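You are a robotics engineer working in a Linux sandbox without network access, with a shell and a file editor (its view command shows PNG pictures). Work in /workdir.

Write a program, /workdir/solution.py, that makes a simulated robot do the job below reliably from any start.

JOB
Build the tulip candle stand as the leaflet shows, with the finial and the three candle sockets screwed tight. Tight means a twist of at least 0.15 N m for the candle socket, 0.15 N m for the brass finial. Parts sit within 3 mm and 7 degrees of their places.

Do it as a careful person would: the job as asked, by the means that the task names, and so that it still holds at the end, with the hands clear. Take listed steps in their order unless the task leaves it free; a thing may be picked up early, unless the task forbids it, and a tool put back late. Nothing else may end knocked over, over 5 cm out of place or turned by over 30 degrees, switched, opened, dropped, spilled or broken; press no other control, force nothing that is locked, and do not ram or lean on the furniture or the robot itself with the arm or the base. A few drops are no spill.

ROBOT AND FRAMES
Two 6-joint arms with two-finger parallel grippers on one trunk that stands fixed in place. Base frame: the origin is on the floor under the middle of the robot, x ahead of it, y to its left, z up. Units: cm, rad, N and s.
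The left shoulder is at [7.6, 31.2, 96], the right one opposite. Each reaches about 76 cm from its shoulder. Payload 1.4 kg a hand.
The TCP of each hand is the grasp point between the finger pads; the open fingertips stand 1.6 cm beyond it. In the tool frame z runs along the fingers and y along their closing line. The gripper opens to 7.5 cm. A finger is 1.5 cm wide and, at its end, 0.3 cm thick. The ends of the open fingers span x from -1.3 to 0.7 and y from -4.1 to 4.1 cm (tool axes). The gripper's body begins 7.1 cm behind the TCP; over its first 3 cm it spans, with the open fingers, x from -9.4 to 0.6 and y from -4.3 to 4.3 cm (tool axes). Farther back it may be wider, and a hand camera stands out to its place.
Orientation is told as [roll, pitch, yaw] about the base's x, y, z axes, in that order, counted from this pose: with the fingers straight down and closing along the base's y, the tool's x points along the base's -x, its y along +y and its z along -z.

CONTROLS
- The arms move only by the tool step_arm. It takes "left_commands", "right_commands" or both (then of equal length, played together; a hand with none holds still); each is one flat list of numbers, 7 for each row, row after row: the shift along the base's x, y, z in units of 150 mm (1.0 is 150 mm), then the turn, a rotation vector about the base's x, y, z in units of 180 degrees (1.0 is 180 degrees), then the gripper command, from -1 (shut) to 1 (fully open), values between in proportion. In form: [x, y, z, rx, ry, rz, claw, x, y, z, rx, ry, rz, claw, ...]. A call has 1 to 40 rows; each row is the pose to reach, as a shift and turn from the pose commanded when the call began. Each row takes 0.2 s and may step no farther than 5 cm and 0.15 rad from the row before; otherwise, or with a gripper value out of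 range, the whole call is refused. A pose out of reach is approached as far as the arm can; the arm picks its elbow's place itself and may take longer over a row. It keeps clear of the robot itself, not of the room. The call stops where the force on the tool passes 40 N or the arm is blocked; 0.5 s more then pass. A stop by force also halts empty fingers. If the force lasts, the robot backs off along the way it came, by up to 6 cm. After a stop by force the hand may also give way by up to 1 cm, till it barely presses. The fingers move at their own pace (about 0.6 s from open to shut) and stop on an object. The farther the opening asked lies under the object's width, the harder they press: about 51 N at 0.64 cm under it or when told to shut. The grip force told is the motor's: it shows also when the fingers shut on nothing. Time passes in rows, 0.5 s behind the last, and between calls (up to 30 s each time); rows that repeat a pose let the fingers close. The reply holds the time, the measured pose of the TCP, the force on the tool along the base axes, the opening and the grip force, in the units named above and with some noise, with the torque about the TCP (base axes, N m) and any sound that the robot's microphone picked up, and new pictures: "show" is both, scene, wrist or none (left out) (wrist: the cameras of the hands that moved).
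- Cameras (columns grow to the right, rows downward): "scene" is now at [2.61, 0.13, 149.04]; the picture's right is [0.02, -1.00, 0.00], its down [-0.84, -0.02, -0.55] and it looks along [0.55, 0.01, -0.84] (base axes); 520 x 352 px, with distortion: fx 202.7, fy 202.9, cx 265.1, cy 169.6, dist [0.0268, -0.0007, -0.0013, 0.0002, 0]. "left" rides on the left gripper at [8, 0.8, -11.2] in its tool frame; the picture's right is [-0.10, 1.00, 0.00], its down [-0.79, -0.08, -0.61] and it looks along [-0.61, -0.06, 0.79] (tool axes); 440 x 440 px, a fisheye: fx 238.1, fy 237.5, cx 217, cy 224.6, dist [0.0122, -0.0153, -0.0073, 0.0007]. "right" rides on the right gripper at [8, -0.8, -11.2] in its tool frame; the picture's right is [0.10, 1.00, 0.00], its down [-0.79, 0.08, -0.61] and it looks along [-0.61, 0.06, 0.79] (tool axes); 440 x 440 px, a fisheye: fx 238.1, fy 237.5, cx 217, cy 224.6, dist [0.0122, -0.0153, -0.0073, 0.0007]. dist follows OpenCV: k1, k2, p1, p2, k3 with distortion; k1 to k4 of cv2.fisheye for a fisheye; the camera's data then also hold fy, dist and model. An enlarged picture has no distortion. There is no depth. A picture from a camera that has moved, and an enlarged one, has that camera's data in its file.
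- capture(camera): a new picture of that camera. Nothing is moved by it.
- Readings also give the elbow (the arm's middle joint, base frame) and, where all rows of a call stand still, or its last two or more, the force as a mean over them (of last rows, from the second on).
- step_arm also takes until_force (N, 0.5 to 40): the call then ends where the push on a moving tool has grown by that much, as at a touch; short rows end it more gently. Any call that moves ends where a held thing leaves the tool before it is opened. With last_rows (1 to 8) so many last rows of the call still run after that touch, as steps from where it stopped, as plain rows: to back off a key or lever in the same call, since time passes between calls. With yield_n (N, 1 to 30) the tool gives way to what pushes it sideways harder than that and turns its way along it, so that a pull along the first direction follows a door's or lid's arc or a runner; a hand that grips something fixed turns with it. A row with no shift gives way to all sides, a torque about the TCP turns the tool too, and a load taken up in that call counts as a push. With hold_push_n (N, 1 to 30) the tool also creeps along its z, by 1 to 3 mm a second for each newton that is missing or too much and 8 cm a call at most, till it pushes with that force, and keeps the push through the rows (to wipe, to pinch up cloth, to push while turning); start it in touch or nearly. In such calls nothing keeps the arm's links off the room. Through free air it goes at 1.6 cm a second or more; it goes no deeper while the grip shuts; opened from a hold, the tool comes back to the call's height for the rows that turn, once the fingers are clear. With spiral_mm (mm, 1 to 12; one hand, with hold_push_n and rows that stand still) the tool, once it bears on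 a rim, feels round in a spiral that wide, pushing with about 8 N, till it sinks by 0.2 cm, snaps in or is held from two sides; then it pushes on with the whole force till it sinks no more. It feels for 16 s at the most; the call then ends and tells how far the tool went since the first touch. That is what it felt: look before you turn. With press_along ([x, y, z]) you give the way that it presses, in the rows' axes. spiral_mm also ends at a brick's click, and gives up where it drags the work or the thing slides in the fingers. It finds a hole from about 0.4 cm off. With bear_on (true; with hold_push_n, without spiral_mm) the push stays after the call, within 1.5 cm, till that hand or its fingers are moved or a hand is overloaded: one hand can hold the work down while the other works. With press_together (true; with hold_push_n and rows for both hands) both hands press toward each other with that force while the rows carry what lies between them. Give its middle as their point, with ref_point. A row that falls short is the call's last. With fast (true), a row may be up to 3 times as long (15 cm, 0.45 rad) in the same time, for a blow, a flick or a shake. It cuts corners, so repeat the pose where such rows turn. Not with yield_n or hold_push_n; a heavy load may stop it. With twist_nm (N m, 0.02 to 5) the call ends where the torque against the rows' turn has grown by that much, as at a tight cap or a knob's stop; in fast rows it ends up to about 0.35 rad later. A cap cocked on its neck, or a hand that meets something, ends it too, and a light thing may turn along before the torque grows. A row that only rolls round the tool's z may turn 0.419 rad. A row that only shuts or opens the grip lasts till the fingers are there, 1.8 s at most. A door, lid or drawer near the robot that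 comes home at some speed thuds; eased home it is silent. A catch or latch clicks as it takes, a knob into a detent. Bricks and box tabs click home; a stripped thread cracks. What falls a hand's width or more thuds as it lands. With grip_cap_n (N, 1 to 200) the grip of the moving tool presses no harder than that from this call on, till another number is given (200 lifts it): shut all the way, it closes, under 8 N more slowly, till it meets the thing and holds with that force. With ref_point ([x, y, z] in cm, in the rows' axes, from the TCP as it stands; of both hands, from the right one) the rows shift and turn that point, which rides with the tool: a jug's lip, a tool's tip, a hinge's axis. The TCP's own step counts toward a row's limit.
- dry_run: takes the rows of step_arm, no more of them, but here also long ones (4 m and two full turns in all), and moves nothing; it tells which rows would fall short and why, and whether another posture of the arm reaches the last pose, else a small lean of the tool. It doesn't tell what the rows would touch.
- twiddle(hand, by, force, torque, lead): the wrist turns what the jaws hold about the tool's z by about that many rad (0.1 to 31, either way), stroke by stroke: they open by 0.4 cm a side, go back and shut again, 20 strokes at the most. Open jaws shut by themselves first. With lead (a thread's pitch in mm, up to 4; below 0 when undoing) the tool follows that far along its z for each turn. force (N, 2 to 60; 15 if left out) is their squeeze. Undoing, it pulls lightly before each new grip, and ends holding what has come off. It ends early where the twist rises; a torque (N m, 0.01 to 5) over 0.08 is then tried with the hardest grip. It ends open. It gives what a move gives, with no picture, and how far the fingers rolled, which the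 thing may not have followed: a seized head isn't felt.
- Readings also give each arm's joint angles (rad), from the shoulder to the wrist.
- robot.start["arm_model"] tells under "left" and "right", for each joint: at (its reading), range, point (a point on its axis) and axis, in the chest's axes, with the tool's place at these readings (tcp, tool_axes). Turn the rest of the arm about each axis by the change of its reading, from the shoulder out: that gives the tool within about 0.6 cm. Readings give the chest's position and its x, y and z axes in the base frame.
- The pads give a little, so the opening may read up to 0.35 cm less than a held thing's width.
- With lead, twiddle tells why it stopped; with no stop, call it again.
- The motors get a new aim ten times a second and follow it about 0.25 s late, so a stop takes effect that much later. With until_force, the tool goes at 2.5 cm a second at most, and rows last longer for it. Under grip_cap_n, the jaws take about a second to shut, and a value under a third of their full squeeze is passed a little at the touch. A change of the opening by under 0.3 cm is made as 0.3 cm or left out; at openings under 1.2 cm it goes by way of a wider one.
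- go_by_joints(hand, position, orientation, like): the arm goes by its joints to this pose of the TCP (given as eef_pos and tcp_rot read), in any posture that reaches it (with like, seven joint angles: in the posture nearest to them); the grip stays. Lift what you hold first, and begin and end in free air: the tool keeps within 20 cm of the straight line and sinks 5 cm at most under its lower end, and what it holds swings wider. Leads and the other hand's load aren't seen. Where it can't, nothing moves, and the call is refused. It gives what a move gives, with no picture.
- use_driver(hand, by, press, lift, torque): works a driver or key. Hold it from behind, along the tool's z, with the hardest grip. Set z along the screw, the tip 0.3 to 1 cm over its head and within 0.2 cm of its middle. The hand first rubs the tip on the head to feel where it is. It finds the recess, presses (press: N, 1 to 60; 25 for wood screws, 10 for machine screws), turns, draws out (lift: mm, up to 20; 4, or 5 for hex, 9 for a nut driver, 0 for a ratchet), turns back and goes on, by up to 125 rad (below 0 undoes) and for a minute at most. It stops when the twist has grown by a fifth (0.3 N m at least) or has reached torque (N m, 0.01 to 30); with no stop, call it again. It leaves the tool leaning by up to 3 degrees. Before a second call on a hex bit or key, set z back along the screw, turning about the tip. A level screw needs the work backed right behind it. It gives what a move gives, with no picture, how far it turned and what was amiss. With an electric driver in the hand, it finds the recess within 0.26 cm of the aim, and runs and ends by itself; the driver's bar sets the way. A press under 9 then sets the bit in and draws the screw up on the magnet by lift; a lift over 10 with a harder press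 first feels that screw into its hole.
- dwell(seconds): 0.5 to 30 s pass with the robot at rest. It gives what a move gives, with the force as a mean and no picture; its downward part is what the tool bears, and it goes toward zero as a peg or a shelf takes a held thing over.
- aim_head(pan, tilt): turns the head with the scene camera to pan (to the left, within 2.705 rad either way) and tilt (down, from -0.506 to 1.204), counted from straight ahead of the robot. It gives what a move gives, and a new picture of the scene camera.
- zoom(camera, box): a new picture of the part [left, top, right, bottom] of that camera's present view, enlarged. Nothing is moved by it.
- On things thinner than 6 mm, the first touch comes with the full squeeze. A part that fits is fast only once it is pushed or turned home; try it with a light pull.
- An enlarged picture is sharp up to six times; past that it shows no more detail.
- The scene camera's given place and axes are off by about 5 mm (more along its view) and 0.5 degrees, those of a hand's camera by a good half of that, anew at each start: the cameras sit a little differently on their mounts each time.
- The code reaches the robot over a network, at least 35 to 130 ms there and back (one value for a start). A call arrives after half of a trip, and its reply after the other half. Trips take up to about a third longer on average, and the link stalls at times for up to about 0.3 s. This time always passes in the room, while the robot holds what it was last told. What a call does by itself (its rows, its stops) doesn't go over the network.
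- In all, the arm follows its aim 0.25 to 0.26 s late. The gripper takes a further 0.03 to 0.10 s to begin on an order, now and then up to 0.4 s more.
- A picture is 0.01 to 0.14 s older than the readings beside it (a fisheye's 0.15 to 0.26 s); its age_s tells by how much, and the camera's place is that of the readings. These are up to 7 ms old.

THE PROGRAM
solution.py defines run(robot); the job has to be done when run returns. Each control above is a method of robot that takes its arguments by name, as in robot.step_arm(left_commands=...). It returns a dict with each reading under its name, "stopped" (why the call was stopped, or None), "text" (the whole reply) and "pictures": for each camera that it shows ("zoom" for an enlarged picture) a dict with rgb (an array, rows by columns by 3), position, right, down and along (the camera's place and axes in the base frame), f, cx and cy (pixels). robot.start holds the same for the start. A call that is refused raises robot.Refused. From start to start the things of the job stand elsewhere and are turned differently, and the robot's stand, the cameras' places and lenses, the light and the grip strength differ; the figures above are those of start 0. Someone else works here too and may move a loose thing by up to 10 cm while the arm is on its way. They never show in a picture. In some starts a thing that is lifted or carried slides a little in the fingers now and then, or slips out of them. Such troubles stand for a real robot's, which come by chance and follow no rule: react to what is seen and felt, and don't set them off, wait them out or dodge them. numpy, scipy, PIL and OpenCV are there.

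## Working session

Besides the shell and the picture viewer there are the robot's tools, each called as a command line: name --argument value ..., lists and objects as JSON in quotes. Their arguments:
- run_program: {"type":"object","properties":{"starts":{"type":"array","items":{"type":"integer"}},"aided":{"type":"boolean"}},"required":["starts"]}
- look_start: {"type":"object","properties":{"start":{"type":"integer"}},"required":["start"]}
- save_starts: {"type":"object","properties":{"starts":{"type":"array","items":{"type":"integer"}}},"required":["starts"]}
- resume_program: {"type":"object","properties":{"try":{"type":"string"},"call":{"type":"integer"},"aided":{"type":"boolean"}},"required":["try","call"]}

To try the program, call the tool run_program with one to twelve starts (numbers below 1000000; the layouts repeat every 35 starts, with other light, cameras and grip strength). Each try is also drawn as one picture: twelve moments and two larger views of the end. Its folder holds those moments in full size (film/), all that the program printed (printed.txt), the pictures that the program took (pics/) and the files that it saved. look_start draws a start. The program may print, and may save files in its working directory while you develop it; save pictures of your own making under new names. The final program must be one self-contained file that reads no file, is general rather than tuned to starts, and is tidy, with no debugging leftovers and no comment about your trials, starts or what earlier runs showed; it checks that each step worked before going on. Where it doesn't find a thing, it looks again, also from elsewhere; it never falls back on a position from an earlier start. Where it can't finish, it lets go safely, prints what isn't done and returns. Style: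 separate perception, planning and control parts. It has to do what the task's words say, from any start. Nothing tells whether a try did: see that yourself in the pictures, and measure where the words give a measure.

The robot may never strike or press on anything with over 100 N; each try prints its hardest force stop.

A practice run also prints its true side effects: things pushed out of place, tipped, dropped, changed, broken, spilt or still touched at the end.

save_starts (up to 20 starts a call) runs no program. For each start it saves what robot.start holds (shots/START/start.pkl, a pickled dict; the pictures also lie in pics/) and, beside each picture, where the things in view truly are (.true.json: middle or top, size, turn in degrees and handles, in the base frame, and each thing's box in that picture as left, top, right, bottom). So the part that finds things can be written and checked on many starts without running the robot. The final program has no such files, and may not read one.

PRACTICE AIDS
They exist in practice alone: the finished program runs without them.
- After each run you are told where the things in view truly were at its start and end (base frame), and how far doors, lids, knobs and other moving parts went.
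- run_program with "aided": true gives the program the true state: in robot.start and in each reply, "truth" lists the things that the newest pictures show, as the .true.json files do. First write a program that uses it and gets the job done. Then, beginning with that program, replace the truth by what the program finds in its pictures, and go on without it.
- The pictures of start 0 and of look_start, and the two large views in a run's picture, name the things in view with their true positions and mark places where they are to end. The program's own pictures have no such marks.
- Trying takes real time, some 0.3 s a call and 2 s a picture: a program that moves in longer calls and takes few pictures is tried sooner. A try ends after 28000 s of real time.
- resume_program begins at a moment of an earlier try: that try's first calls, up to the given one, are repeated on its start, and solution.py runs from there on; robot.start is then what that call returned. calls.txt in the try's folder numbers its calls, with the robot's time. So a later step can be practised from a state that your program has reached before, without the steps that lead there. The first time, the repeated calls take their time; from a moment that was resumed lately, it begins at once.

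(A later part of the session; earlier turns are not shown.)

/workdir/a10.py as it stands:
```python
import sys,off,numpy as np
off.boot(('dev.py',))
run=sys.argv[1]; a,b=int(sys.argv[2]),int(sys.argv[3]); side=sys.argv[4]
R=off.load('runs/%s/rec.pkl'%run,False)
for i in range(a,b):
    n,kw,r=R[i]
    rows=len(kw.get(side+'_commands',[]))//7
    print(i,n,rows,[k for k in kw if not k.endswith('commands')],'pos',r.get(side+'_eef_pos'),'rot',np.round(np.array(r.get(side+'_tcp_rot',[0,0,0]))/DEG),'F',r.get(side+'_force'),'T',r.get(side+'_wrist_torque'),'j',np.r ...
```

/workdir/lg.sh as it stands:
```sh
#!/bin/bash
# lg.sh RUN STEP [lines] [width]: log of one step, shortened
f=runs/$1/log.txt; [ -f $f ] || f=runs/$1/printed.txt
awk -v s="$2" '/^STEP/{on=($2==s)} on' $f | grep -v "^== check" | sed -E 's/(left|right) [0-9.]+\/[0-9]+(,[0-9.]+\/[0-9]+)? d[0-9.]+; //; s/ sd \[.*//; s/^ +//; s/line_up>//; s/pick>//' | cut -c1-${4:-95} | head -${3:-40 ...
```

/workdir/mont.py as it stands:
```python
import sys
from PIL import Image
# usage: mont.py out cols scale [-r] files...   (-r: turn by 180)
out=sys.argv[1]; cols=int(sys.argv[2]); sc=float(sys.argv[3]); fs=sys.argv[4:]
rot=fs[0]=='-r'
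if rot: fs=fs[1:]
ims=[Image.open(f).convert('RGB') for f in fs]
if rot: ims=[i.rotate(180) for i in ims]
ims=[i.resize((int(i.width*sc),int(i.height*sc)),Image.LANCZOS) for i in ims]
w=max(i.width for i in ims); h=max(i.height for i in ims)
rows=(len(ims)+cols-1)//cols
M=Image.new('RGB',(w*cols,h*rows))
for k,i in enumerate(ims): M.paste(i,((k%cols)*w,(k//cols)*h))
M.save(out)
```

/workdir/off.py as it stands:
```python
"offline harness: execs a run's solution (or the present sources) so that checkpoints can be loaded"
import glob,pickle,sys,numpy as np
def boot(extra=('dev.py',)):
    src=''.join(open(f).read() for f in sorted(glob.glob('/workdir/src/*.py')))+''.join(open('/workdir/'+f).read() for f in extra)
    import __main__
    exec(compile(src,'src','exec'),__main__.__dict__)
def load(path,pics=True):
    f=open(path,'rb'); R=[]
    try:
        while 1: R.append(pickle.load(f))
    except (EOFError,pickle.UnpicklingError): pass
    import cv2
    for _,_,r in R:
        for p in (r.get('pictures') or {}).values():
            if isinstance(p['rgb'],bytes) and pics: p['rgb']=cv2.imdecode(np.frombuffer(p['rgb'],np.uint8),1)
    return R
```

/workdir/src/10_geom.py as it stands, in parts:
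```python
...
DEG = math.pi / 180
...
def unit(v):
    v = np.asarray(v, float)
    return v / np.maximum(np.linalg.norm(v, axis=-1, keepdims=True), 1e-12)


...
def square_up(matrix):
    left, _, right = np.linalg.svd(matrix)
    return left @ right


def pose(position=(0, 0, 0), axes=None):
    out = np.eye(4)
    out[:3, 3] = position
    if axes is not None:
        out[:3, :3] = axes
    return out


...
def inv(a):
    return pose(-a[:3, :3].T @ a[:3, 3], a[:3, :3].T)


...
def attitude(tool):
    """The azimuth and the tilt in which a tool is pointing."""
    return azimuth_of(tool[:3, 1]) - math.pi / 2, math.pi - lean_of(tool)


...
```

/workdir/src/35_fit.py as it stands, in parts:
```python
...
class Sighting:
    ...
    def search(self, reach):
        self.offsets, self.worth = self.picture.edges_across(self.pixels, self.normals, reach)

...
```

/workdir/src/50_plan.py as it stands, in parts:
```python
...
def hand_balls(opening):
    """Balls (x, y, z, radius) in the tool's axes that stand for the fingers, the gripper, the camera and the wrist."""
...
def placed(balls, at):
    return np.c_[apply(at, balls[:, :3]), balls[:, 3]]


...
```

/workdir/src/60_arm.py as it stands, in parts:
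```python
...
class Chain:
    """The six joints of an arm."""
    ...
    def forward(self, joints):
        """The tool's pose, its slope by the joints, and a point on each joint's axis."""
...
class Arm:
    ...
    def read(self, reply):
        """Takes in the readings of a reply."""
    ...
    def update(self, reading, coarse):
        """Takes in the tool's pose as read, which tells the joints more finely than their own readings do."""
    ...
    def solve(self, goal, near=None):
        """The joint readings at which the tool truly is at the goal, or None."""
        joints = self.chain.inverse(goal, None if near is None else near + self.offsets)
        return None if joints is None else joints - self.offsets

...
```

View /workdir/v/a.png

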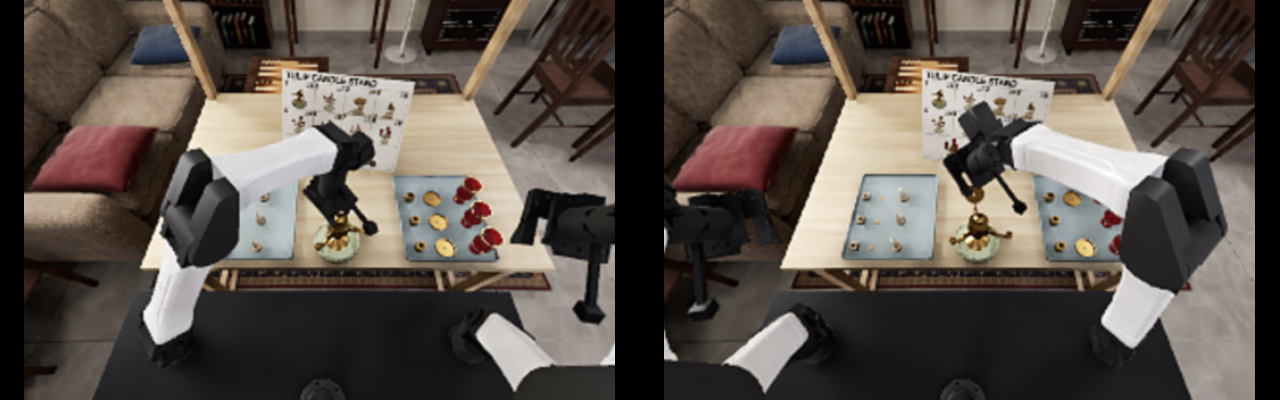

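```bash
cd /workdir; cat > a14.py <<'E'
import off,numpy as np,pickle
from scipy.optimize import least_squares
off.boot(())
D=pickle.load(open('v/dry.pkl','rb'))
H=[d for d in D if d['kind']=="the arm would meet the robot's body"]
T=np.array([d['hit'][0] for d in H]); P=np.array([d['hit'][1] for d in H]); S=np.array([1 if d['side']=='left' else -1 for d in H])
FR=[(f,1 if d['side']=='left' else -1) for d in D if not d['pair'] for f in d['free']]
TF=np.array([f[0][0] for f in FR]); PF=np.array([f[0][1] for f in FR]); SF=np.array([f[1] for f in FR])
names='front top bottom half baseR baseTop mastX mastR upR camx camy camz camr tipr bodyr wristr'.split()
x0=np.array([15,89.5,86,42,5,99,0,3,3.5,8.5,0.8,-12,2.3,0.5,2.2,3.4])
def parts(x,T,P,S):
    p=dict(zip(names,x))
    B=[(p['camx'],p['camy'],p['camz'],p['camr']),(0,3.9,1.2,p['tipr']),(0,-3.9,1.2,p['tipr'])]+[(a,b,-9,p['bodyr']) for a in (-7.6,-1.2) for b in (-4,4)]+[(-4.4,0,z,p['wristr']) for z in (-13,-17,-21)]
    B=np.array(B); loc=np.tile(B[None,:,:3],(len(T),1,1)); loc[:,0,1]*=S
    W=np.einsum('nij,nkj->nki',T[:,:3,:3],loc)+T[:,None,:3,3]
    q=np.stack([W[...,0]-p['front'],np.abs(W[...,1])-p['half'],np.abs(W[...,2]-(p['top']+p['bottom'])/2)-(p['top']-p['bottom'])/2],-1)
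    plate=np.linalg.norm(np.maximum(q,0),axis=-1)+np.minimum(q.max(-1),0)
    def cyl(c,r,top):
        q=np.stack([np.linalg.norm(W[...,:2]-c,axis=-1)-r,W[...,2]-top,88-W[...,2]],-1); return np.linalg.norm(np.maximum(q,0),axis=-1)+np.minimum(q.max(-1),0)
    base=cyl(P[:,None,0,:2],p['baseR'],p['baseTop']); mast=cyl(np.array([p['mastX'],0]),p['mastR'],160)
    a,b=P[:,None,1],P[:,None,2]; t=np.clip(np.sum((W-a)*(b-a),-1)/np.sum((b-a)**2,-1),0,1)
    up=np.linalg.norm(W-a-t[...,None]*(b-a),axis=-1)-p['upR']
    return np.stack([plate,base,mast,up],-1)-B[None,:,3:],W
def res(x):
    h=parts(x,T,P,S)[0].min((1,2)); f=parts(x,TF,PF,SF)[0].min((1,2))
    return np.r_[h,np.minimum(f,0),0.15*(x-x0)]
r=least_squares(res,x0,loss='soft_l1',f_scale=0.3)
print(dict(zip(names,np.round(r.x,2))))
g,W=parts(r.x,T,P,S); h=g.min((1,2)); print('hit pct',np.percentile(h,[1,5,25,50,75,95,99]).round(2)); f=parts(r.x,TF,PF,SF)[0].min((1,2)); print('free',len(f),np.sort(f)[:10].round(2))
import collections
w=[np.unravel_index(np.argmin(a),a.shape) for a in g]; print(collections.Counter((int(a),int(b)) for a,b in w))
for i in np.argsort(-h)[:14]: print(round(h[i],2),w[i],T[i][:3,3].round(1),np.round(np.array(attitude(T[i]))/DEG),W[i,0].round(1),H[i]['j'].round(2))
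E
python a14.py | sed 's/np.float64//g; s/np.int64//g'
```

```text
{'front': (29.07), 'top': (94.02), 'bottom': (91.81), 'half': (48.82), 'baseR': (8.97), 'baseTop': (101.05), 'mastX': (4.7), 'mastR': (2.19), 'upR': (7.65), 'camx': (8.13), 'camy': (0.87), 'camz': (-12.55), 'camr': (-0.99), 'tipr': (-1.02), 'bodyr': (-0.81), 'wristr': (-0.7)}
hit pct [-0.56 -0.28 -0.03  0.42  1.09  3.07  3.53]
free 8988 [-0.96 -0.9  -0.87 -0.73 -0.71 -0.62 -0.56 -0.5  -0.48 -0.46]
Counter({(5, 0): 68, (6, 0): 65, (7, 0): 57, (0, 3): 55, (3, 0): 37, (4, 0): 33, (0, 0): 26, (0, 1): 18, (8, 0): 17, (2, 0): 9, (9, 0): 8, (0, 2): 7, (6, 3): 6, (6, 1): 6, (5, 3): 5, (9, 2): 3, (1, 0): 3, (5, 1): 2, (7, 2): 1, (8, 2): 1, (2, 3): 1, (1, 1): 1, (2, 1): 1, (6, 2): 1})
4.86 ((3), (0)) [ 39.4 -17.2  79.9] [-19.  85.] [ 27.5 -11.5  73. ] [ 1.17  1.1   1.73 -1.13  2.41  0.  ]
4.79 ((6), (2)) [ 12.8 -11.7 108.6] [-20.  60.] [ -0.9  -5.7 107.9] [1.69 0.34 1.19 1.24 2.57 1.14]
4.64 ((9), (0)) [33.7 -3.7 76.2] [-2. 69.] [19.  -4.3 73.2] [ 1.1   0.72  2.44 -0.83  2.59  0.63]
3.56 ((6), (0)) [14.  17.  87.7] [-266.    8.] [15.5  7.3 99. ] [ 1.41  0.95  0.84  1.22  1.54 -0.23]
3.53 ((6), (0)) [17.5  4.2 87.7] [-267.   11.] [18.8 -6.  98.6] [ 1.26  0.39  1.75  0.82  1.52 -0.36]
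3.52 ((6), (0)) [19.2  1.2 87.7] [-63.   9.] [15.5 10.6 98.7] [1.14 0.26 1.93 0.78 1.57 0.03]
3.52 ((6), (0)) [18.4 12.4 87.7] [86.  8.] [18.5  2.5 99. ] [ 1.3   0.75  1.19  1.06  1.55 -0.21]
3.49 ((5), (0)) [17.5  5.8 87.7] [-14.  14.] [ 6.7  7.6 97.9] [1.25 0.44 1.68 1.   1.81 1.5 ]
3.48 ((5), (0)) [19.6 10.3 87.8] [-72.  16.] [16.8 21.1 97.8] [ 0.99 -0.13  2.35  0.65  1.53 -0.27]
3.45 ((5), (0)) [ 16.4 -10.3  87.7] [-88.   2.] [ 17.   -1.8 100. ] [ 1.34  0.76  1.18  1.17  1.57 -0.2 ]
3.44 ((6), (0)) [16.7  1.8 87.7] [-249.    3.] [ 20.3  -6.1 100. ] [ 1.32  0.39  1.76  0.94  1.57 -0.61]
3.42 ((6), (0)) [18.6 14.9 87.8] [-215.    5.] [26.1 10.1 99.8] [ 1.37  0.83  1.06  1.19  1.53 -1.16]
3.39 ((6), (0)) [19.3 17.3 87.7] [49.  3.] [ 12.7  11.6 100. ] [ 0.55 -0.3   2.49  0.91  1.6   1.42]
3.35 ((5), (0)) [19.9  9.8 87.8] [-116.   13.] [24.8 19.3 98.2] [ 1.01 -0.1   2.32  0.75  1.41 -1.01]
```

```bash
cd /workdir; sed -i 's/^x0=.*/x0=np.array([17,84.5,80,45,6,99,0,3,4.5,8.5,0.8,-12,3.5,1.5,3.4,4.4])/; s/0.15\*(x-x0)/0.5*(x-x0)/; s/,88-W/,80-W/' a14.py; python a14.py | sed 's/np.float64//g; s/np.int64//g'
```

```text
{'front': (15.61), 'top': (84.6), 'bottom': (79.68), 'half': (42.36), 'baseR': (4.78), 'baseTop': (98.29), 'mastX': (3.86), 'mastR': (-2.29), 'upR': (3.43), 'camx': (8.73), 'camy': (0.74), 'camz': (-11.84), 'camr': (2.59), 'tipr': (2.12), 'bodyr': (4.0), 'wristr': (4.39)}
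hit pct [-1.77 -0.78 -0.19  0.02  0.43  1.61  2.04]
free 8988 [-2.4  -2.1  -1.9  -1.52 -1.46 -1.15 -1.12 -1.1  -1.04 -0.91]
Counter({(0, 0): 115, (1, 0): 90, (2, 0): 80, (0, 3): 43, (0, 1): 22, (6, 0): 21, (5, 0): 14, (6, 1): 9, (6, 3): 6, (4, 0): 4, (5, 1): 4, (9, 0): 3, (8, 0): 3, (8, 2): 3, (9, 2): 3, (3, 0): 3, (7, 2): 2, (5, 3): 2, (7, 0): 1, (1, 1): 1, (2, 1): 1, (6, 2): 1})
5.65 ((0), (0)) [ 16.7 -17.  101.1] [-22.  88.] [  5.8 -11.7  92.8] [ 1.68  0.4   1.95 -0.65  2.87  0.11]
4.88 ((6), (2)) [ 12.8 -11.7 108.6] [-20.  60.] [ -0.6  -6.  107.1] [1.69 0.34 1.19 1.24 2.57 1.14]
2.65 ((4), (0)) [24.2 14.5 81.5] [-237.    8.] [29.7  6.  92.2] [ 1.24  0.93  1.12  0.97  1.51 -0.91]
2.04 ((2), (0)) [20.1 12.1 87.7] [-27.  46.] [ 7.4 19.3 89.8] [ 1.16 -0.58  2.78  0.27  2.05  0.52]
2.04 ((3), (0)) [26.2  6.1 81.2] [-131.    6.] [32.1 13.3 92.6] [ 0.99  0.31  2.17  0.56  1.55 -1.3 ]
2.02 ((6), (0)) [24.3 -3.  79.6] [-255.   13.] [ 27.5 -13.7  89.1] [ 1.    0.38  2.14  0.43  1.43 -0.83]
1.97 ((3), (0)) [20.9 -7.9 76.6] [-142.   50.] [33.   0.4 77.5] [ 0.95  0.78  1.75  0.6   0.7  -1.51]
1.9 ((4), (0)) [24.1 10.5 77.1] [-224.   30.] [34.3  1.7 83. ] [ 1.05  0.79  1.58  0.63  1.07 -1.29]
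1.87 ((0), (0)) [22.5  5.1 81.2] [-48.  21.] [14.9 15.  89.1] [0.99 0.17 2.37 0.23 1.61 0.14]
1.85 ((9), (2)) [12.3 -2.  97.9] [-1. 25.] [ -0.6  -2.4 104.9] [1.46 0.03 1.79 1.28 2.01 1.47]
1.84 ((3), (0)) [25.8 10.8 80.4] [-110.    8.] [28.7 20.1 91.4] [ 0.89  0.22  2.34  0.44  1.55 -1.03]
1.84 ((5), (0)) [19.5 48.  81.2] [ 1. 31.] [ 5.9 48.9 86.9] [-1.15 -0.01  2.58  0.4   1.05 -1.05]
1.78 ((1), (0)) [22.7  1.8 83.6] [-234.    7.] [28.5 -6.3 94.4] [ 1.17  0.43  1.88  0.71  1.52 -1.03]
1.77 ((0), (0)) [15.4 -5.2 91.8] [15. 65.] [ 1.6 -9.8 89. ] [ 1.73 -0.14  2.45  0.64  2.69  1.33]
```

```bash
cd /workdir; cat > a15.py <<'E'
import off,numpy as np,pickle
off.boot(())
D=pickle.load(open('v/dry.pkl','rb'))
B=hand_balls(7.5)
pts=[]
rng=np.random.default_rng(0); dirs=unit(rng.normal(size=(14,3)))
for d in D:
    if d['pair']: continue
    s=1 if d['side']=='left' else -1
    for t,p in d['free'][:3]+([d['hit']] if d['hit'] else []):
        w=placed(B,t); big=w[w[:,3]>1]
        q=np.vstack([w[:,:3],(big[:,None,:3]+big[:,None,3:]*dirs).reshape(-1,3)]); q[:,1]*=s
        pts.append(q)
pts=np.vstack(pts)
print('min z above 83 for x (rows) and y (cols)')
ys=np.arange(-16,60,4); print('    ',' '.join('%5d'%y for y in ys))
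for x in range(-4,24,2):
    row=[]
    for y in ys:
        m=(np.abs(pts[:,0]-x)<1)&(np.abs(pts[:,1]-y)<2)&(pts[:,2]>83)
        row.append('%5.1f'%pts[m,2].min() if m.any() else '    .')
    print('%4d'%x,' '.join(row))
print('min x for z (rows), y')
for z in range(70,108,2):
    row=[]
    for y in ys:
        m=(np.abs(pts[:,2]-z)<1)&(np.abs(pts[:,1]-y)<2)
        row.append('%5.1f'%pts[m,0].min() if m.any() else '    .')
    print('%4d'%z,' '.join(row))
E
python a15.py
```

```text
min z above 83 for x (rows) and y (cols)
       -16   -12    -8    -4     0     4     8    12    16    20    24    28    32    36    40    44    48    52    56
  -4     . 103.2 103.2 105.7  94.5  93.7 102.0  98.6  89.8 101.9  87.0 104.8 109.0  90.4  91.9  89.4  87.7  84.9  91.9
  -2 107.7 101.4  87.7  88.0  94.0  93.9  94.2  99.4  90.8  87.2  86.3 103.9 102.3  90.1  92.7  88.4  87.0  85.3  85.3
   0  89.8  88.3  88.7  88.5  90.1  93.3  88.1  88.5  87.9  86.4  85.9 102.7  89.7  89.4  93.2  88.9  85.1  84.6  86.4
   2  88.3  89.4  87.3  87.6  91.1  86.2  87.9  86.5  86.6  86.1  86.7 101.8  91.7  89.0  89.1  91.3  83.0  83.1  84.1
   4  86.8  87.9  86.3  87.1  89.0  86.3  87.5  86.2  86.9  87.5  92.5 102.9  91.0  89.9  88.3  90.6  83.1  83.3  84.4
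   6  87.9  86.8  86.2  87.3  87.0  85.8  86.2  85.9  86.3  86.8  90.4 101.0 100.2  90.0  87.0  85.4  84.4  83.0  83.3
   8  86.4  86.4  85.9  86.3  86.6  85.9  86.2  86.2  86.3  88.6  91.3 100.2 100.0  90.1  88.1  83.3  83.3  83.1  83.1
  10  86.2  86.5  85.8  87.0  87.3  86.7  85.8  85.8  87.0  88.4  91.0  92.8  86.7  86.9  86.3  83.1  83.0  83.0  83.0
  12  86.1  85.9  86.1  85.9  86.2  86.0  86.0  85.9  85.9  87.1  87.6  87.5  86.6  86.2  86.3  83.0  83.0  83.0  83.0
  14  86.2  84.8  86.0  85.9  86.0  85.9  85.6  86.1  86.4  86.1  87.7  87.7  86.0  85.8  84.8  83.1  83.0  83.0  83.0
  16  83.1  83.0  83.1  83.0  83.1  83.2  83.0  83.2  83.0  83.5  83.2  83.1  83.0  83.6  83.0  83.0  83.0  83.0  83.0
  18  83.0  83.0  83.0  83.0  83.0  83.0  83.0  83.0  83.0  83.0  83.1  83.0  83.1  83.1  83.0  83.0  83.0  83.0  83.1
  20  83.0  83.0  83.0  83.0  83.0  83.0  83.0  83.0  83.0  83.0  83.0  83.0  83.0  83.0  83.0  83.0  83.0  83.0  83.0
  22  83.0  83.0  83.0  83.0  83.0  83.0  83.0  83.0  83.0  83.0  83.0  83.0  83.0  83.0  83.0  83.0  83.0  83.0  83.0
min x for z (rows), y
  70     .     .  34.3     .     .     .     .     .     .     .     .     .     .     .     .     .     .  21.9     .
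  72     .  25.5  14.8  26.1  24.3  28.1  18.3  26.3     .     .  28.7  31.7     .     .     .     .     .  17.9  21.0
  74  15.0  17.6  14.6  17.1  19.9  24.5  14.3  17.4  18.0  18.8  25.3  30.3  16.6  17.4  16.9  17.4   3.3  -0.5  21.8
  76  14.8  13.9  15.3  15.3  19.7  14.5  15.1  19.1  17.9  18.4  15.3  24.0  16.8  17.2  18.3  12.6   1.5  -0.7   8.8
  78  15.5  14.1  16.4  15.4  16.9  14.2  16.5  16.8  17.7  15.4  15.5  18.0  18.0  18.0  16.4  10.3   0.3   0.1   6.3
  80  15.9  15.4  15.6  15.5  15.7  15.0  15.6  16.1  16.8  15.6  16.9  17.7  17.1  17.6  16.2   9.9   1.5   0.2   6.2
  82  16.0  15.7  15.7  15.3  15.4  15.5  16.4  15.8  16.3  17.0  16.5  17.1  16.4  16.7  16.6   9.0   2.3   0.6   6.0
  84  15.8  13.0  15.9  15.2  15.3  15.4  16.0  15.5  15.4  16.6  16.3  15.6  16.5  15.4  14.7   7.6   2.9  -3.1   2.0
  86   4.4   6.9   4.9   8.5   5.1   2.1   5.8   2.3   1.8  -0.9  -2.8  15.6  10.1  10.9   5.3   6.4  -2.3  -3.3  -2.0
  88   2.2   0.0  -2.8  -2.6   5.0   2.2  -0.8  -0.4  -0.0  -2.8  -3.1  12.9   9.9   2.9   3.0  -6.6 -12.1  -6.3  -1.2
  90   0.7  -0.2  -2.6  -2.0  -0.9   2.8  -0.1  -0.7  -3.8  -2.6  -2.3  12.1  -0.9  -4.1   2.8  -7.8 -12.4  -6.6   0.4
  92   1.1  -0.2  -0.4  -0.1  -0.7   1.8  -0.3  -0.4  -3.6  -1.8  -0.5  10.2   1.5  -4.3  -4.0  -6.4 -11.2 -10.2  -3.4
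  94   1.3  -0.4  -0.0   1.6  -3.3  -3.1  -1.7   0.3  -2.2  -0.1   2.0  10.1   2.0  -3.5  -4.0  -1.6  -9.3  -7.9  -0.3
  96   2.3   0.3   0.9   2.5  -3.1  -1.4  -2.0   1.4  -1.3   1.3   2.6  10.8  10.8  -1.7  -3.1  -0.3  -6.5  -6.8  -4.1
  98   2.3   0.4   0.4   3.0  -0.6  -0.3  -1.4  -3.3  -1.9   0.5   2.3  10.1  -0.1  -0.7  -1.2  -0.0  -0.4  -4.0  -0.3
 100   1.0   0.7  -2.0  -2.0   1.7  -0.5   0.9  -3.5  -2.5  -2.7   1.0   5.4   0.1  -1.2  -0.5  -3.6  -0.7  -1.9  -0.6
 102   2.7  -1.6  -5.3  -2.2  -4.0  -6.4  -3.6  -3.4  -6.6  -8.9  -8.5  -0.4  -2.6  -0.4  -3.4  -3.8  -3.7  -5.9   0.6
 104  -0.3  -7.4  -9.4  -8.5  -3.7  -6.1  -5.2  -7.8  -6.9  -8.4  -9.2  -3.1  -2.4  -0.1  -3.7  -3.0  -9.3  -9.6  -0.0
 106  -0.6  -7.7  -9.7  -5.5  -2.9  -5.3  -7.8  -8.5  -6.8  -9.9  -8.1  -2.8  -1.8  -5.8  -4.9  -4.3  -3.6  -9.3  -3.5
```

```bash
cd /workdir; cat > a16.py <<'E'
import off,numpy as np,pickle,collections
from scipy.optimize import least_squares
off.boot(())
D=pickle.load(open('v/dry.pkl','rb'))
HB=hand_balls(7.5)
def st(L): return np.array([a[0] for a in L]),np.array([a[1] for a in L])
# body check with the plain hand balls
def body(T,P,front=16,top=86.2,half=42.5,br=5,bt=100,ur=3.5):
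    W=np.einsum('nij,kj->nki',T[:,:3,:3],HB[:,:3])+T[:,None,:3,3]
    def box(q): return np.linalg.norm(np.maximum(q,0),axis=-1)+np.minimum(q.max(-1),0)
    plate=box(np.stack([W[...,0]-front,np.abs(W[...,1])-half,W[...,2]-top],-1))
    base=box(np.stack([np.linalg.norm(W[...,:2]-P[:,None,0,:2],axis=-1)-br,W[...,2]-bt],-1))
    mast=np.linalg.norm(W[...,:2]-(-3,0),axis=-1)-3
    a,b=P[:,None,1],P[:,None,2]; t=np.clip(np.sum((W-a)*(b-a),-1)/np.sum((b-a)**2,-1),0,1)
    up=np.linalg.norm(W-a-t[...,None]*(b-a),axis=-1)-ur
    return np.stack([plate,base,mast,up],-1)-HB[None,:,3:]
H=[d for d in D if d['kind']=="the arm would meet the robot's body"]
g=body(*st([d['hit'] for d in H])); h=g.min((1,2)); print('hit',np.percentile(h,[1,5,25,50,75,90,95,99]).round(2))
for k in range(4):
    m=g.min(1).argmin(1)==k; print(k,m.sum(),np.percentile(h[m],[5,25,50,75,95]).round(2) if m.any() else '')
for i in np.argsort(-h)[:10]: print(round(h[i],2),np.unravel_index(np.argmin(g[i]),g[i].shape),H[i]['hit'][0][:3,3].round(1),np.round(np.array(attitude(H[i]['hit'][0]))/DEG),H[i]['j'].round(2))
# arm against arm
H=[d for d in D if d['kind']=='the arm would meet the other arm']
FR=[(f,d['other']) for d in D if d['pair'] for f in d['free'][:2]]
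hand=np.array([(x,y,-9,0) for x in (-7.6,-4.4,-1.2) for y in (-4,0,4)]+[(8.5,0,-12,1),(5,0,-12.5,2),(2,0,-12.5,2),(0,3.9,0.8,3),(0,-3.9,0.8,3),(-1.8,4.4,-3.5,4),(-1.8,-4.4,-3.5,4),(-4.4,0,-13,5)])
SH=np.linspace(0,1,7)
def balls(x,T,P):
    n=np.cross(P[:,2]-P[:,1],P[:,3]-P[:,2]); n=unit(n)
    out=[];rad=[]
    for (a,b),o in (((1,2),0),((2,3),14)):
        d=P[:,b]-P[:,a]; up=np.cross(unit(d),n)
        out.append(P[:,None,a]+SH[None,:,None]*d[:,None]+x[o:o+7][None,:,None]*up[:,None]); rad.append(x[o+7:o+14])
    out.append(np.stack([(P[:,3]+P[:,4])/2,P[:,4],np.einsum('nij,j->ni',T[:,:3,:3],np.array([-4.4,0,-17]))+T[:,:3,3]],1)); rad.append(x[28:31])
    out.append(np.einsum('nij,kj->nki',T[:,:3,:3],hand[:,:3])+T[:,None,:3,3]); rad.append(x[31:][hand[:,3].astype(int)])
    return np.concatenate(out,1),np.concatenate(rad)
A,B=st([d['hit'] for d in H]),st([d['other'] for d in H]); FA,FB=st([f[0] for f in FR]),st([f[1] for f in FR])
def gap(x,A,B):
    a,r=balls(x,*A); b,_=balls(x,*B); return np.linalg.norm(a[:,:,None]-b[:,None],axis=-1)-r[:,None]-r
x0=np.r_[np.zeros(7),np.full(7,4),np.zeros(7),np.full(7,4),4,3,3.4,2.2,2.3,1.3,1,2,3.4]
def res(x): return np.r_[gap(x,A,B).min((1,2)),np.minimum(gap(x,FA,FB).min((1,2)),0),0.5*(x-x0)]
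print('prior',np.percentile(gap(x0,A,B).min((1,2)),[1,5,25,50,75,95,99]).round(2))
r=least_squares(res,x0,loss='soft_l1',f_scale=0.4,max_nfev=25); x=r.x
print('upper h',x[:7].round(1),'r',x[7:14].round(1)); print('fore h',x[14:21].round(1),'r',x[21:28].round(1)); print(x[28:].round(1))
g=gap(x,A,B); print('fit',np.percentile(g.min((1,2)),[1,5,25,50,75,95,99]).round(2))
c=collections.Counter(); 
for a in g: c.update(map(int,np.unravel_index(np.argmin(a),a.shape)))
print(sorted(c.items()))
E
python a16.py | sed 's/np.float64//g; s/np.int64//g'
```

```text
hit [-3.05 -1.29 -0.63  0.17  0.44  0.83  1.26  1.66]
0 336 [-1.21 -0.56  0.19  0.4   1.01]
1 53 [-1.36 -0.74 -0.29  0.35  1.33]
2 13 [-4.55 -4.14 -1.58 -0.93  0.59]
3 29 [-0.65 -0.13  0.53  1.33  1.65]
2.19 ((120), (2)) [ 16.7 -17.  101.1] [-22.  88.] [ 1.68  0.4   1.95 -0.65  2.87  0.11]
1.89 ((50), (0)) [24.1 10.5 77.1] [-224.   30.] [ 1.05  0.79  1.58  0.63  1.07 -1.29]
1.85 ((104), (0)) [25.8 10.8 80.4] [-110.    8.] [ 0.89  0.22  2.34  0.44  1.55 -1.03]
1.72 ((121), (3)) [ 25.3 -25.4  96.5] [-13.  53.] [ 0.75 -0.77  2.54  0.81  2.36  0.67]
1.69 ((51), (3)) [ 17.2 -22.1  90.3] [-263.   14.] [ 0.68 -0.63  2.54  1.05  1.4  -1.01]
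1.58 ((51), (3)) [ 19.7 -33.3  91.5] [49. 34.] [-0.65 -0.58  2.51  1.19  0.98 -1.5 ]
1.56 ((121), (0)) [20.1 12.1 87.7] [-27.  46.] [ 1.16 -0.58  2.78  0.27  2.05  0.52]
1.56 ((50), (0)) [24.3 -3.  79.6] [-255.   13.] [ 1.    0.38  2.14  0.43  1.43 -0.83]
1.47 ((45), (3)) [ 11.2 -18.1  93.1] [-217.   19.] [ 1.05 -0.6   2.42  1.27  1.24 -1.43]
1.46 ((111), (0)) [ 22.9 -41.3  77.3] [-103.   30.] [-0.37  0.13  2.67  0.3   2.09  1.41]
prior [-3.67 -3.25 -2.26 -0.91  0.89  3.08  4.53]
upper h [ 1.4 -0.3  0.1  0.   0.1  0.   0. ] r [6.2 4.  4.2 4.  4.7 4.  4. ]
fore h [ 0.   5.7  0.4  0.5  2.  -0.   1. ] r [4.  9.3 3.1 3.1 5.2 4.  6.7]
[ 3.2  5.   4.5  0.9  0.5 -0.2  0.6  0.8  1.8]
fit [-1.77 -1.11 -0.42  0.11  0.92  2.78  4.16]
[(0, 4), (1, 1), (2, 4), (4, 2), (8, 24), (9, 1), (10, 1), (11, 10), (13, 156), (15, 878), (16, 71), (17, 206), (18, 90), (19, 200), (20, 80), (21, 38), (22, 81), (23, 65), (24, 15), (25, 69), (26, 21), (27, 4), (28, 2), (29, 127), (30, 117), (31, 130), (32, 128), (33, 13)]
```

```bash
cd /workdir; cat > a17.py <<'E'
import off,numpy as np,pickle,re,collections,sys
off.boot(())
def frames(c,j):
    tool,slope,P=c.forward(j); ax=slope[3:].T; F=[]
    for k in range(1,5):
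        d=P[k+1]-P[k]; e=unit(d-ax[k]*(d@ax[k])); F.append(pose(P[k],np.c_[e,np.cross(ax[k],e),ax[k]]))
    return np.array(F+[tool])
HA,HB_,FA,FB,ST=[],[],[],[],[]
for s in (0,2,3):
    model,cp,ca,out=pickle.load(open('runs/022_start%d/dry.pkl'%s,'rb'))
    ch={k:Chain(model[k],pose(cp,square_up(np.array(ca).T))) for k in model}
    if s==0:
        for k in ch:
            F=frames(ch[k],np.array([0,0.3,1.5,1,1.57,0])); print(k,[(inv(F[i])@F[i+1])[:3,3].round(1) for i in range(4)])
    for i,(side,track,oj,oa,text) in enumerate(out[500:]):
        m=re.search(r'\(row (\d+): (.*?); short by ([\d.]+) cm and ([\d.]+) rad',text)
        c=ch[side]; o=frames(ch['left' if side=='right' else 'right'],oj)
        if m and 'other arm' in m.group(2):
            k=int(m.group(1))-1
            if k<8: continue
            a,b=c.forward(track[k-1])[0],c.forward(track[k])[0]
            step=np.linalg.norm((a-b)[:3,3]); back=float(m.group(3))/max(step,0.1)
            x=k-min(back,2); i0=int(x); j=track[i0]+(x-i0)*(track[min(i0+1,39)]-track[i0])
            HA.append(frames(c,j)); HB_.append(o); ST.append(step)
            for t in (i0-2,i0-5): FA.append(frames(c,track[t])); FB.append(o)
        elif not m:
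            for t in (39,33,27): FA.append(frames(c,track[t])); FB.append(o)
HA,HB_,FA,FB=map(np.array,(HA,HB_,FA,FB)); print(len(HA),len(FA),np.percentile(ST,[5,50,95]))
pickle.dump((HA,HB_,FA,FB),open('v/pair.pkl','wb'))
E
python a17.py
cat > a18.py <<'E'
import numpy as np,pickle,sys
np.set_printoptions(precision=1,suppress=True,linewidth=200)
HA,HB,FA,FB=pickle.load(open('v/pair.pkl','rb'))
A=np.concatenate([HA,FA]); B=np.concatenate([HB,FB]); nh=len(HA)
init=[(0,x,0,0,4.5) for x in (5,12,19,26)]+[(1,x,y,0,4.5) for x,y in ((0,0),(5,-3),(10,-2),(15,-1.5),(20,-1),(25,0))]+[(2,3,0,0,4),(2,8.3,0,0,4),(2,6,3,0,3),(2,6,-3,0,3)]+[(3,0,0,-4,4),(3,4,0,-4,4)]
init+=[(4,-4.4,0,-13,4),(4,-4.4,4,-9,3),(4,-4.4,-4,-9,3),(4,-8,3,-9,3),(4,-8,-3,-9,3),(4,-1,3,-9,3),(4,-1,-3,-9,3),(4,8.5,0,-12,3),(4,4,0,-12.5,2.5),(4,0,3.9,0.5,1.5),(4,0,-3.9,0.5,1.5),(4,-1.8,4.4,-3.5,2.5),(4,-1.8,-4.4,-3.5,2.5)]
init=np.array(init,float); L=init[:,0].astype(int); x0=init[:,1:].copy(); x=x0.copy(); n=len(x)
def ev(x,temp):
    a=np.einsum('nkij,kj->nki',A[:,L,:3,:3],x[:,:3])+A[:,L,:3,3]; b=np.einsum('nkij,kj->nki',B[:,L,:3,:3],x[:,:3])+B[:,L,:3,3]
    d=a[:,:,None]-b[:,None]; dist=np.linalg.norm(d,axis=-1); g=dist-x[:,3,None]-x[:,3]
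    m=g.min((1,2)); w=np.exp(-(g-m[:,None,None])/temp); w/=w.sum((1,2),keepdims=True)
    u=d/dist[...,None]*w[...,None]
    J=np.zeros((len(A),n,4))
    J[:,:,:3]=np.einsum('nki,nkij->nkj',u.sum(2),A[:,L,:3,:3])-np.einsum('nki,nkij->nkj',u.sum(1),B[:,L,:3,:3]); J[:,:,3]=-w.sum(2)-w.sum(1)
    return m,J.reshape(len(A),-1),g
for it in range(60):
    m,J,g=ev(x,max(0.15,1.5*0.93**it)); act=np.r_[np.ones(nh,bool),m[nh:]<0]
    w=np.where(m>0,1.5,1)/np.sqrt(1+(m/1.0)**2)*act
    pr=np.tile([.25,.25,.25,.25],n)
    Hs=(J*w[:,None]).T@(J*w[:,None])+np.diag(pr**2)*8+np.eye(4*n)*3
    x=x-np.linalg.solve(Hs,J.T@(w*w*m)+8*pr**2*(x-x0).ravel()).reshape(n,4)
print('hit',np.round(np.percentile(m[:nh],[1,5,25,50,75,95,99]),2).tolist(),'free',np.round(np.percentile(m[nh:],[0.2,1,5]),2).tolist())
cnt=np.zeros(n,int)
for a in g[:nh]:
    for k in np.unravel_index(np.argmin(a),a.shape): cnt[k]+=1
for l,b,c in zip(L,x,cnt): print(l,b,c)
pickle.dump((L,x),open('v/pairfit.pkl','wb'))
E
python a18.py
```

```text
left [array([26.4,  0. , -0. ]), array([25.2,  0. ,  0. ]), array([8.4, 0. , 0. ]), array([16.6, -0. , -8.3])]
right [array([26.4,  0. , -0. ]), array([25.2,  0. , -0. ]), array([8.4, 0. , 0. ]), array([16.6, -0. ,  8.3])]
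1233 3681 [0.71371276 1.25835243 1.85528766]Traceback (most recent call last):
  File "/workdir/a18.py", line 17, in <module>
    m,J,g=ev(x,max(0.15,1.5*0.93**it)); act=np.r_[np.ones(nh,bool),m[nh:]<0]
          ~~^^^^^^^^^^^^^^^^^^^^^^^^^^
  File "/workdir/a18.py", line 9, in ev
    a=np.einsum('nkij,kj->nki',A[:,L,:3,:3],x[:,:3])+A[:,L,:3,3]; b=np.einsum('nkij,kj->nki',B[:,L,:3,:3],x[:,:3])+B[:,L,:3,3]
      ~~~~~~~~~~~~~~~~~~~~~~~~~~~~~~~~~~~~~~~~~~~~~~^~~~~~~~~~~~
ValueError: operands could not be broadcast together with shapes (4914,29,3) (29,4914,3) 
```

```bash
cd /workdir; python - <<'E'
s=open('a17.py').read()
s=s.replace("ax=slope[3:].T; F=[]","ax=slope[3:].T.copy(); F=[]; ax[4]*=-np.sign(ax[4]@(P[5]-P[4]))")
s=s.replace("for i in range(4)])","for i in range(4)], (inv(F[0])@F[3])[:3,:3].round(1).tolist(),F[0][:3,2])")
open('a17.py','w').write(s)
s=open('a18.py').read()
s=s.replace("def ev(x,temp):","A=A[:,L]; B=B[:,L]\ndef ev(x,temp):").replace("A[:,L,:3,","A[:,:,:3,").replace("B[:,L,:3,","B[:,:,:3,")
open('a18.py','w').write(s)
E
python a17.py; python a18.py
```

```text
left [array([26.4,  0. , -0. ]), array([25.2,  0. ,  0. ]), array([8.4, 0. , 0. ]), array([16.6, -0. , -8.3])] [[-0.8, -0.0, 0.6], [0.6, 0.0, 0.8], [-0.0, 1.0, 0.0]] [4.78670032e-04 9.99999885e-01 0.00000000e+00]
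right [array([26.4,  0. , -0. ]), array([25.2,  0. , -0. ]), array([8.4, 0. , 0. ]), array([16.6,  0. , -8.3])] [[-0.8, -0.0, 0.6], [0.6, 0.0, 0.8], [-0.0, 1.0, -0.0]] [3.65495106e-04 9.99999933e-01 0.00000000e+00]
1233 3681 [0.71371276 1.25835243 1.85528766]
hit [-1.22, -0.81, -0.35, -0.09, 0.15, 0.57, 1.08] free [-0.9, -0.56, -0.08]
0 [ 4.8 -0.2  0.5  4.5] 2
0 [12.1 -0.2  0.2  4.2] 1
0 [19.3  0.2 -0.2  4.8] 2
0 [26.   0.2 -0.3  4.9] 3
1 [ 0.   0.  -0.   4.5] 0
1 [ 4.  -4.5 -2.   5.8] 12
1 [10.1 -3.   0.5  3.4] 1
1 [14.9 -3.3  0.3  4.4] 5
1 [19.9 -1.9 -0.6  4.3] 13
1 [25.  -0.3 -0.   5.3] 97
2 [2.8 0.6 0.  4.4] 81
2 [ 9.9 -2.7  0.   3.6] 730
2 [5.9 3.2 0.1 3.6] 61
2 [ 7.7 -3.2 -0.   3.5] 92
3 [ 0.9  0.2 -2.8  3.3] 164
3 [ 1.3 -0.4 -3.9  2.9] 64
4 [ -4.1   0.3 -14.7   2.7] 82
4 [-5.4  6.4 -7.5  0.5] 55
4 [-5.4 -6.6 -7.   0.4] 61
4 [-9.1  5.6 -5.9  0.9] 273
4 [-9.  -5.4 -5.7  1. ] 304
4 [-0.4  5.6 -7.5  0.6] 41
4 [-1.  -4.8 -9.5  0.5] 27
4 [  9.   -0.3 -12.1   0.8] 18
4 [  3.4   0.1 -12.    0.5] 12
4 [-0.8  4.   0.6  0.8] 73
4 [-1.1 -3.7  1.2  0.5] 62
4 [-4.   5.4 -2.9  0.5] 65
4 [-2.5 -6.5 -2.8  0.7] 65
```

```bash
cd /workdir
./lg.sh 021_start49 pan1 22 150; python a10.py 021_start49 468 479 right | cut -c1-190; ./lg.sh 021_start51 pan1 12 150;  python a10.py 021_start51 377 385 right | cut -c1-190
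```

```text
STEP pan1 clock 1015 [37.6  5.7 88. ]
choose_fetch right at [ 36.2 -30.3  74.5] tilt 30 az 0
#123 approach: glass 0.18/97 d3.9; pan 0.61/363 d3.0; pan 0.46/368 d2.6; socket 0.63/167 d3.1
#124 approach: glass 0.15/93 d0.9; pan 0.63/363 d0.7; pan 0.45/367 d0.7; socket 0.62/166 d0.8
#125 approach: glass 0.15/93 d0.8; pan 0.64/362 d0.8; pan 0.48/367 d0.7; socket 0.64/166 d0.7
[call 476 stopped: stopped in row 10 (right hand): the force on the tool passed its limit at 44 N (the readings are from after the stop); the commande
Trouble: stopped in row 10 (right hand): the force on the tool passed its limit at 44 N (the readings are from after the stop); the commanded pose is 
#126 survey: foot 0.59/380 d1.4; branch 0.54/205 d1.7; branch 0.62/204 d1.5; branch 0.62/188 d1.6; disc 0.69/162 d1.7; finial 0.54/172 d1.7
adopt candle [ 30.  -40.2  74.6] yaw 90 score 0.53
#127 survey: glass 0.00/0,0.00/0,0.71/449 d1.9; glass 0.00/0,0.00/0,0.73/445 d0.6; glass 0.00/0,0.00/0,0.69/375 d1.4; pan 0.62/125,0.00/0,0.67/373 d1.
#128 survey: candle 0.22/114 d0.6
survey lost [candle] foot [38.  -2.7 73.9]
choose_fetch right at [ 36.1 -30.2  74.5] tilt 30 az -59
#129 approach: glass 0.70/184 d3.9; pan 0.56/270 d3.5; pan 0.55/366 d3.9; socket 0.72/112 d2.9
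#130 approach: glass 0.71/126 d0.9; pan 0.56/345 d0.9; pan 0.55/368 d0.8; socket 0.69/131 d0.9
#131 approach: glass 0.70/144 d0.3; pan 0.58/338 d0.3; pan 0.56/367 d0.3; socket 0.70/123 d0.3
Trouble: the fingers met something on their way to the wax pan
#132 survey: foot 0.58/380 d0.2; branch 0.54/205 d0.1; branch 0.62/203 d0.1; branch 0.64/187 d0.2; disc 0.69/162 d0.1; finial 0.53/172 d0.1
adopt candle [68.2  3.5 74.5] yaw -90 score 0.49
#133 survey: glass 0.00/0,0.00/0,0.73/446 d0.7; glass 0.00/0,0.00/0,0.72/449 d2.1; glass 0.00/0,0.00/0,0.69/373 d1.6; pan 0.65/184,0.00/0,0.64/372 d2.
#134 survey: candle 0.39/121 d0.8
survey lost [candle] foot [37.9 -2.7 73.8]
468 step_arm 0 [] pos [22.54, -42.02, 99.73] rot [ -2. -27. -15.] F [0.3, -0.2, -0.3] T [-0.03, 0.01, 0.01] j [-0.68 -0.52  0.    2.16  1.05  1.41 -0.37] 
469 step_arm 18 [] pos [37.1, -29.93, 80.84] rot [ -1. -34.   1.] F [-0.4, -1.1, 4.3] T [-0.1, 0.1, -0.02] j [ 0.01  0.11  0.    2.55 -0.1   1.59 -0.01] 
470 zoom 0 ['camera', 'box'] pos None rot [0. 0. 0.] F None T None j [0] 
471 step_arm 6 [] pos [37.24, -30.3, 80.66] rot [ -2. -34.   1.] F [-0.8, 0.1, 9.8] T [-0.36, 0.27, -0.07] j [ 0.01  0.11  0.    2.57 -0.14  1.6  -0.01] 
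472 zoom 0 ['camera', 'box'] pos None rot [0. 0. 0.] F None T None j [0] 
473 step_arm 6 [] pos [37.25, -30.22, 80.61] rot [ -2. -34.   1.] F [-0.1, -0.6, 12.7] T [-0.49, 0.3, -0.12] j [ 0.01  0.12  0.    2.57 -0.14  1.6  -0.01] 
474 zoom 0 ['camera', 'box'] pos None rot [0. 0. 0.] F None T None j [0] 
475 step_arm 6 [] pos [37.24, -30.19, 80.58] rot [ -3. -34.   2.] F [-0.9, -0.3, 11.2] T [-0.45, 0.24, -0.04] j [ 0.02  0.12  0.    2.57 -0.14  1.61 -0.01] 
476 step_arm 15 [] pos [37.21, -30.83, 80.36] rot [ -6. -34.   3.] F [0.1, 0.6, 2.8] T [-0.08, 0.07, -0.05] j [ 0.03  0.13  0.    2.57 -0.16  1.67 -0.02] stopped in row 10 (right hand): the 
477 step_arm 0 [] pos [37.24, -30.84, 80.37] rot [ -6. -34.   3.] F [-1.2, 0.7, 2.6] T [-0.1, 0.12, -0.04] j [ 0.03  0.13  0.    2.57 -0.16  1.67 -0.02] 
478 step_arm 0 [] pos [37.25, -30.84, 80.37] rot [ -6. -35.   3.] F [-0.6, 1.2, 3.2] T [-0.13, 0.12, -0.02] j [ 0.03  0.13  0.    2.57 -0.17  1.67 -0.02] 
STEP pan1 clock 868 [37.2  7.  87.9]
choose_fetch right at [ 38.7 -23.5  74.4] tilt 30 az 10
#91 approach: glass 0.73/96 d10.0; pan 0.67/360 d9.5; pan 0.52/368 d9.5; socket 0.66/165 d8.9
#92 approach: pan 0.47/362 d1.9
[call 383 stopped: stopped in row 1 (right hand): the force on the tool passed its limit at 40 N (the readings are from after the stop); the commanded
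Trouble: stopped in row 1 (right hand): the force on the tool passed its limit at 40 N (the readings are from after the stop); the commanded pose is n
#93 survey: foot 0.58/380 d1.2; branch 0.56/200 d1.2; branch 0.52/211 d1.2; branch 0.62/186 d1.2; disc 0.67/162 d1.2; finial 0.50/172 d1.0
adopt candle socket [ 55.  -15.8  75.8] yaw -20 score 0.85
#94 survey: glass 0.00/0,0.00/0,0.71/444 d1.5; glass 0.00/0,0.00/0,0.70/446 d1.2; glass 0.00/0,0.00/0,0.70/417 d2.1; pan 0.64/232,0.00/0,0.67/373 d1.6
#95 survey: socket 0.64/123 d0.4
survey lost [] foot [38.4 -1.4 73.7]
choose_fetch right at [ 38.8 -23.5  74.3] tilt 30 az 10
377 step_arm 2 [] pos [36.92, -24.76, 75.41] rot [  3. -26.   1.] F [-4.1, 0.8, 7.3] T [-0.29, -0.03, -0.08] j [ 0.15  0.38  0.    2.46 -0.15  1.57  0.11] 
378 step_arm 2 [] pos [36.95, -24.75, 75.4] rot [  3. -26.   1.] F [-3.6, 0.5, 10.1] T [-0.4, -0.03, -0.09] j [ 0.15  0.38  0.    2.46 -0.15  1.57  0.12] 
379 step_arm 2 [] pos [36.99, -24.76, 75.44] rot [  3. -26.   1.] F [-4.8, -0.9, 10.0] T [-0.35, -0.06, -0.14] j [ 0.15  0.38  0.    2.46 -0.16  1.57  0.12] 
380 step_arm 2 [] pos [37.01, -24.8, 75.41] rot [  3. -26.   1.] F [-5.2, -0.1, 14.0] T [-0.21, 0.0, -0.17] j [ 0.15  0.38  0.    2.47 -0.16  1.57  0.12] 
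381 step_arm 2 [] pos [36.99, -24.71, 75.41] rot [  3. -26.   1.] F [-6.4, -1.1, 14.7] T [-0.15, 0.05, -0.14] j [ 0.15  0.38  0.    2.47 -0.16  1.57  0.12] 
382 step_arm 2 [] pos [37.01, -24.75, 75.41] rot [  3. -26.   1.] F [-6.6, 0.3, 16.4] T [-0.14, 0.03, -0.2] j [ 0.15  0.38  0.    2.46 -0.16  1.57  0.12] 
383 step_arm 2 ['grip_cap_n'] pos [37.39, -24.68, 75.37] rot [  3. -27.   1.] F [0.2, -0.5, 0.2] T [-0.04, 0.0, 0.0] j [ 0.15  0.38  0.    2.47 -0.19  1.57  0.11] stopped in row 1 (right han
384 step_arm 0 [] pos [37.39, -24.68, 75.37] rot [  3. -27.   2.] F [-0.6, -0.8, 0.5] T [0.0, 0.02, -0.01] j [ 0.15  0.38  0.    2.47 -0.19  1.57  0.11] 
```

```bash
cd /workdir; python mont.py v/a.png 3 1 runs/021_start49/f123.jpg runs/021_start49/f125.jpg runs/021_start49/f131.jpg runs/021_start51/f091.jpg runs/021_start51/f092.jpg runs/021_start51/f095.jpg; python a10.py 021_start51 370 378 right | cut -c1-190; grep "truly" -r runs/021_start49/printed.txt | head -1 | cut -c1-100; python - <<'E'
import off,numpy as np
off.boot(('dev.py',))
for run in ('49','51'):
    R=off.load('runs/021_start%s/rec.pkl'%run,False)
    print(run,[(t['name'] if isinstance(t,dict) else t) for t in R[0][2]['truth']][:2]); 
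    for t in R[0][2]['truth']:
        if 'glass' in str(t) or 'pan' in str(t): print({k:v for k,v in t.items() if k in('name','middle','top')})
E
```

```text
370 zoom 0 ['camera', 'box'] pos None rot [0. 0. 0.] F None T None j [0] 
371 step_arm 0 [] pos [19.85, -40.94, 98.37] rot [  5. -20. -28.] F [-0.4, 0.3, 0.0] T [-0.03, 0.04, 0.0] j [-0.77 -0.51  0.    2.18  1.15  1.4  -0.27] 
372 step_arm 21 [] pos [36.71, -25.11, 79.06] rot [  3. -25.   1.] F [-0.5, 0.0, 1.7] T [0.0, 0.07, 0.01] j [0.14 0.23 0.   2.44 0.02 1.57 0.1 ] 
373 zoom 0 ['camera', 'box'] pos None rot [0. 0. 0.] F None T None j [0] 
374 step_arm 4 [] pos [36.96, -24.68, 78.76] rot [  4. -25.   2.] F [-0.2, -2.0, 0.5] T [-0.04, 0.03, 0.01] j [0.15 0.26 0.   2.42 0.02 1.56 0.11] 
375 step_arm 13 [] pos [36.9, -24.71, 75.42] rot [  3. -26.   1.] F [-0.5, 0.0, 5.1] T [-0.14, 0.02, 0.04] j [ 0.15  0.38  0.    2.46 -0.14  1.57  0.11] 
376 zoom 0 ['camera', 'box'] pos None rot [0. 0. 0.] F None T None j [0] 
377 step_arm 2 [] pos [36.92, -24.76, 75.41] rot [  3. -26.   1.] F [-4.1, 0.8, 7.3] T [-0.29, -0.03, -0.08] j [ 0.15  0.38  0.    2.46 -0.15  1.57  0.11] 
49 ['candle stand foot', 'wax pan']
{'name': 'wax pan'}
{'name': 'red tulip glass'}
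{'name': 'wax pan'}
{'name': 'red tulip glass'}
{'name': 'red tulip glass'}
{'name': 'wax pan'}
51 ['candle stand foot', 'wax pan']
{'name': 'wax pan'}
{'name': 'red tulip glass'}
{'name': 'wax pan'}
{'name': 'red tulip glass'}
{'name': 'red tulip glass'}
{'name': 'wax pan'}
```

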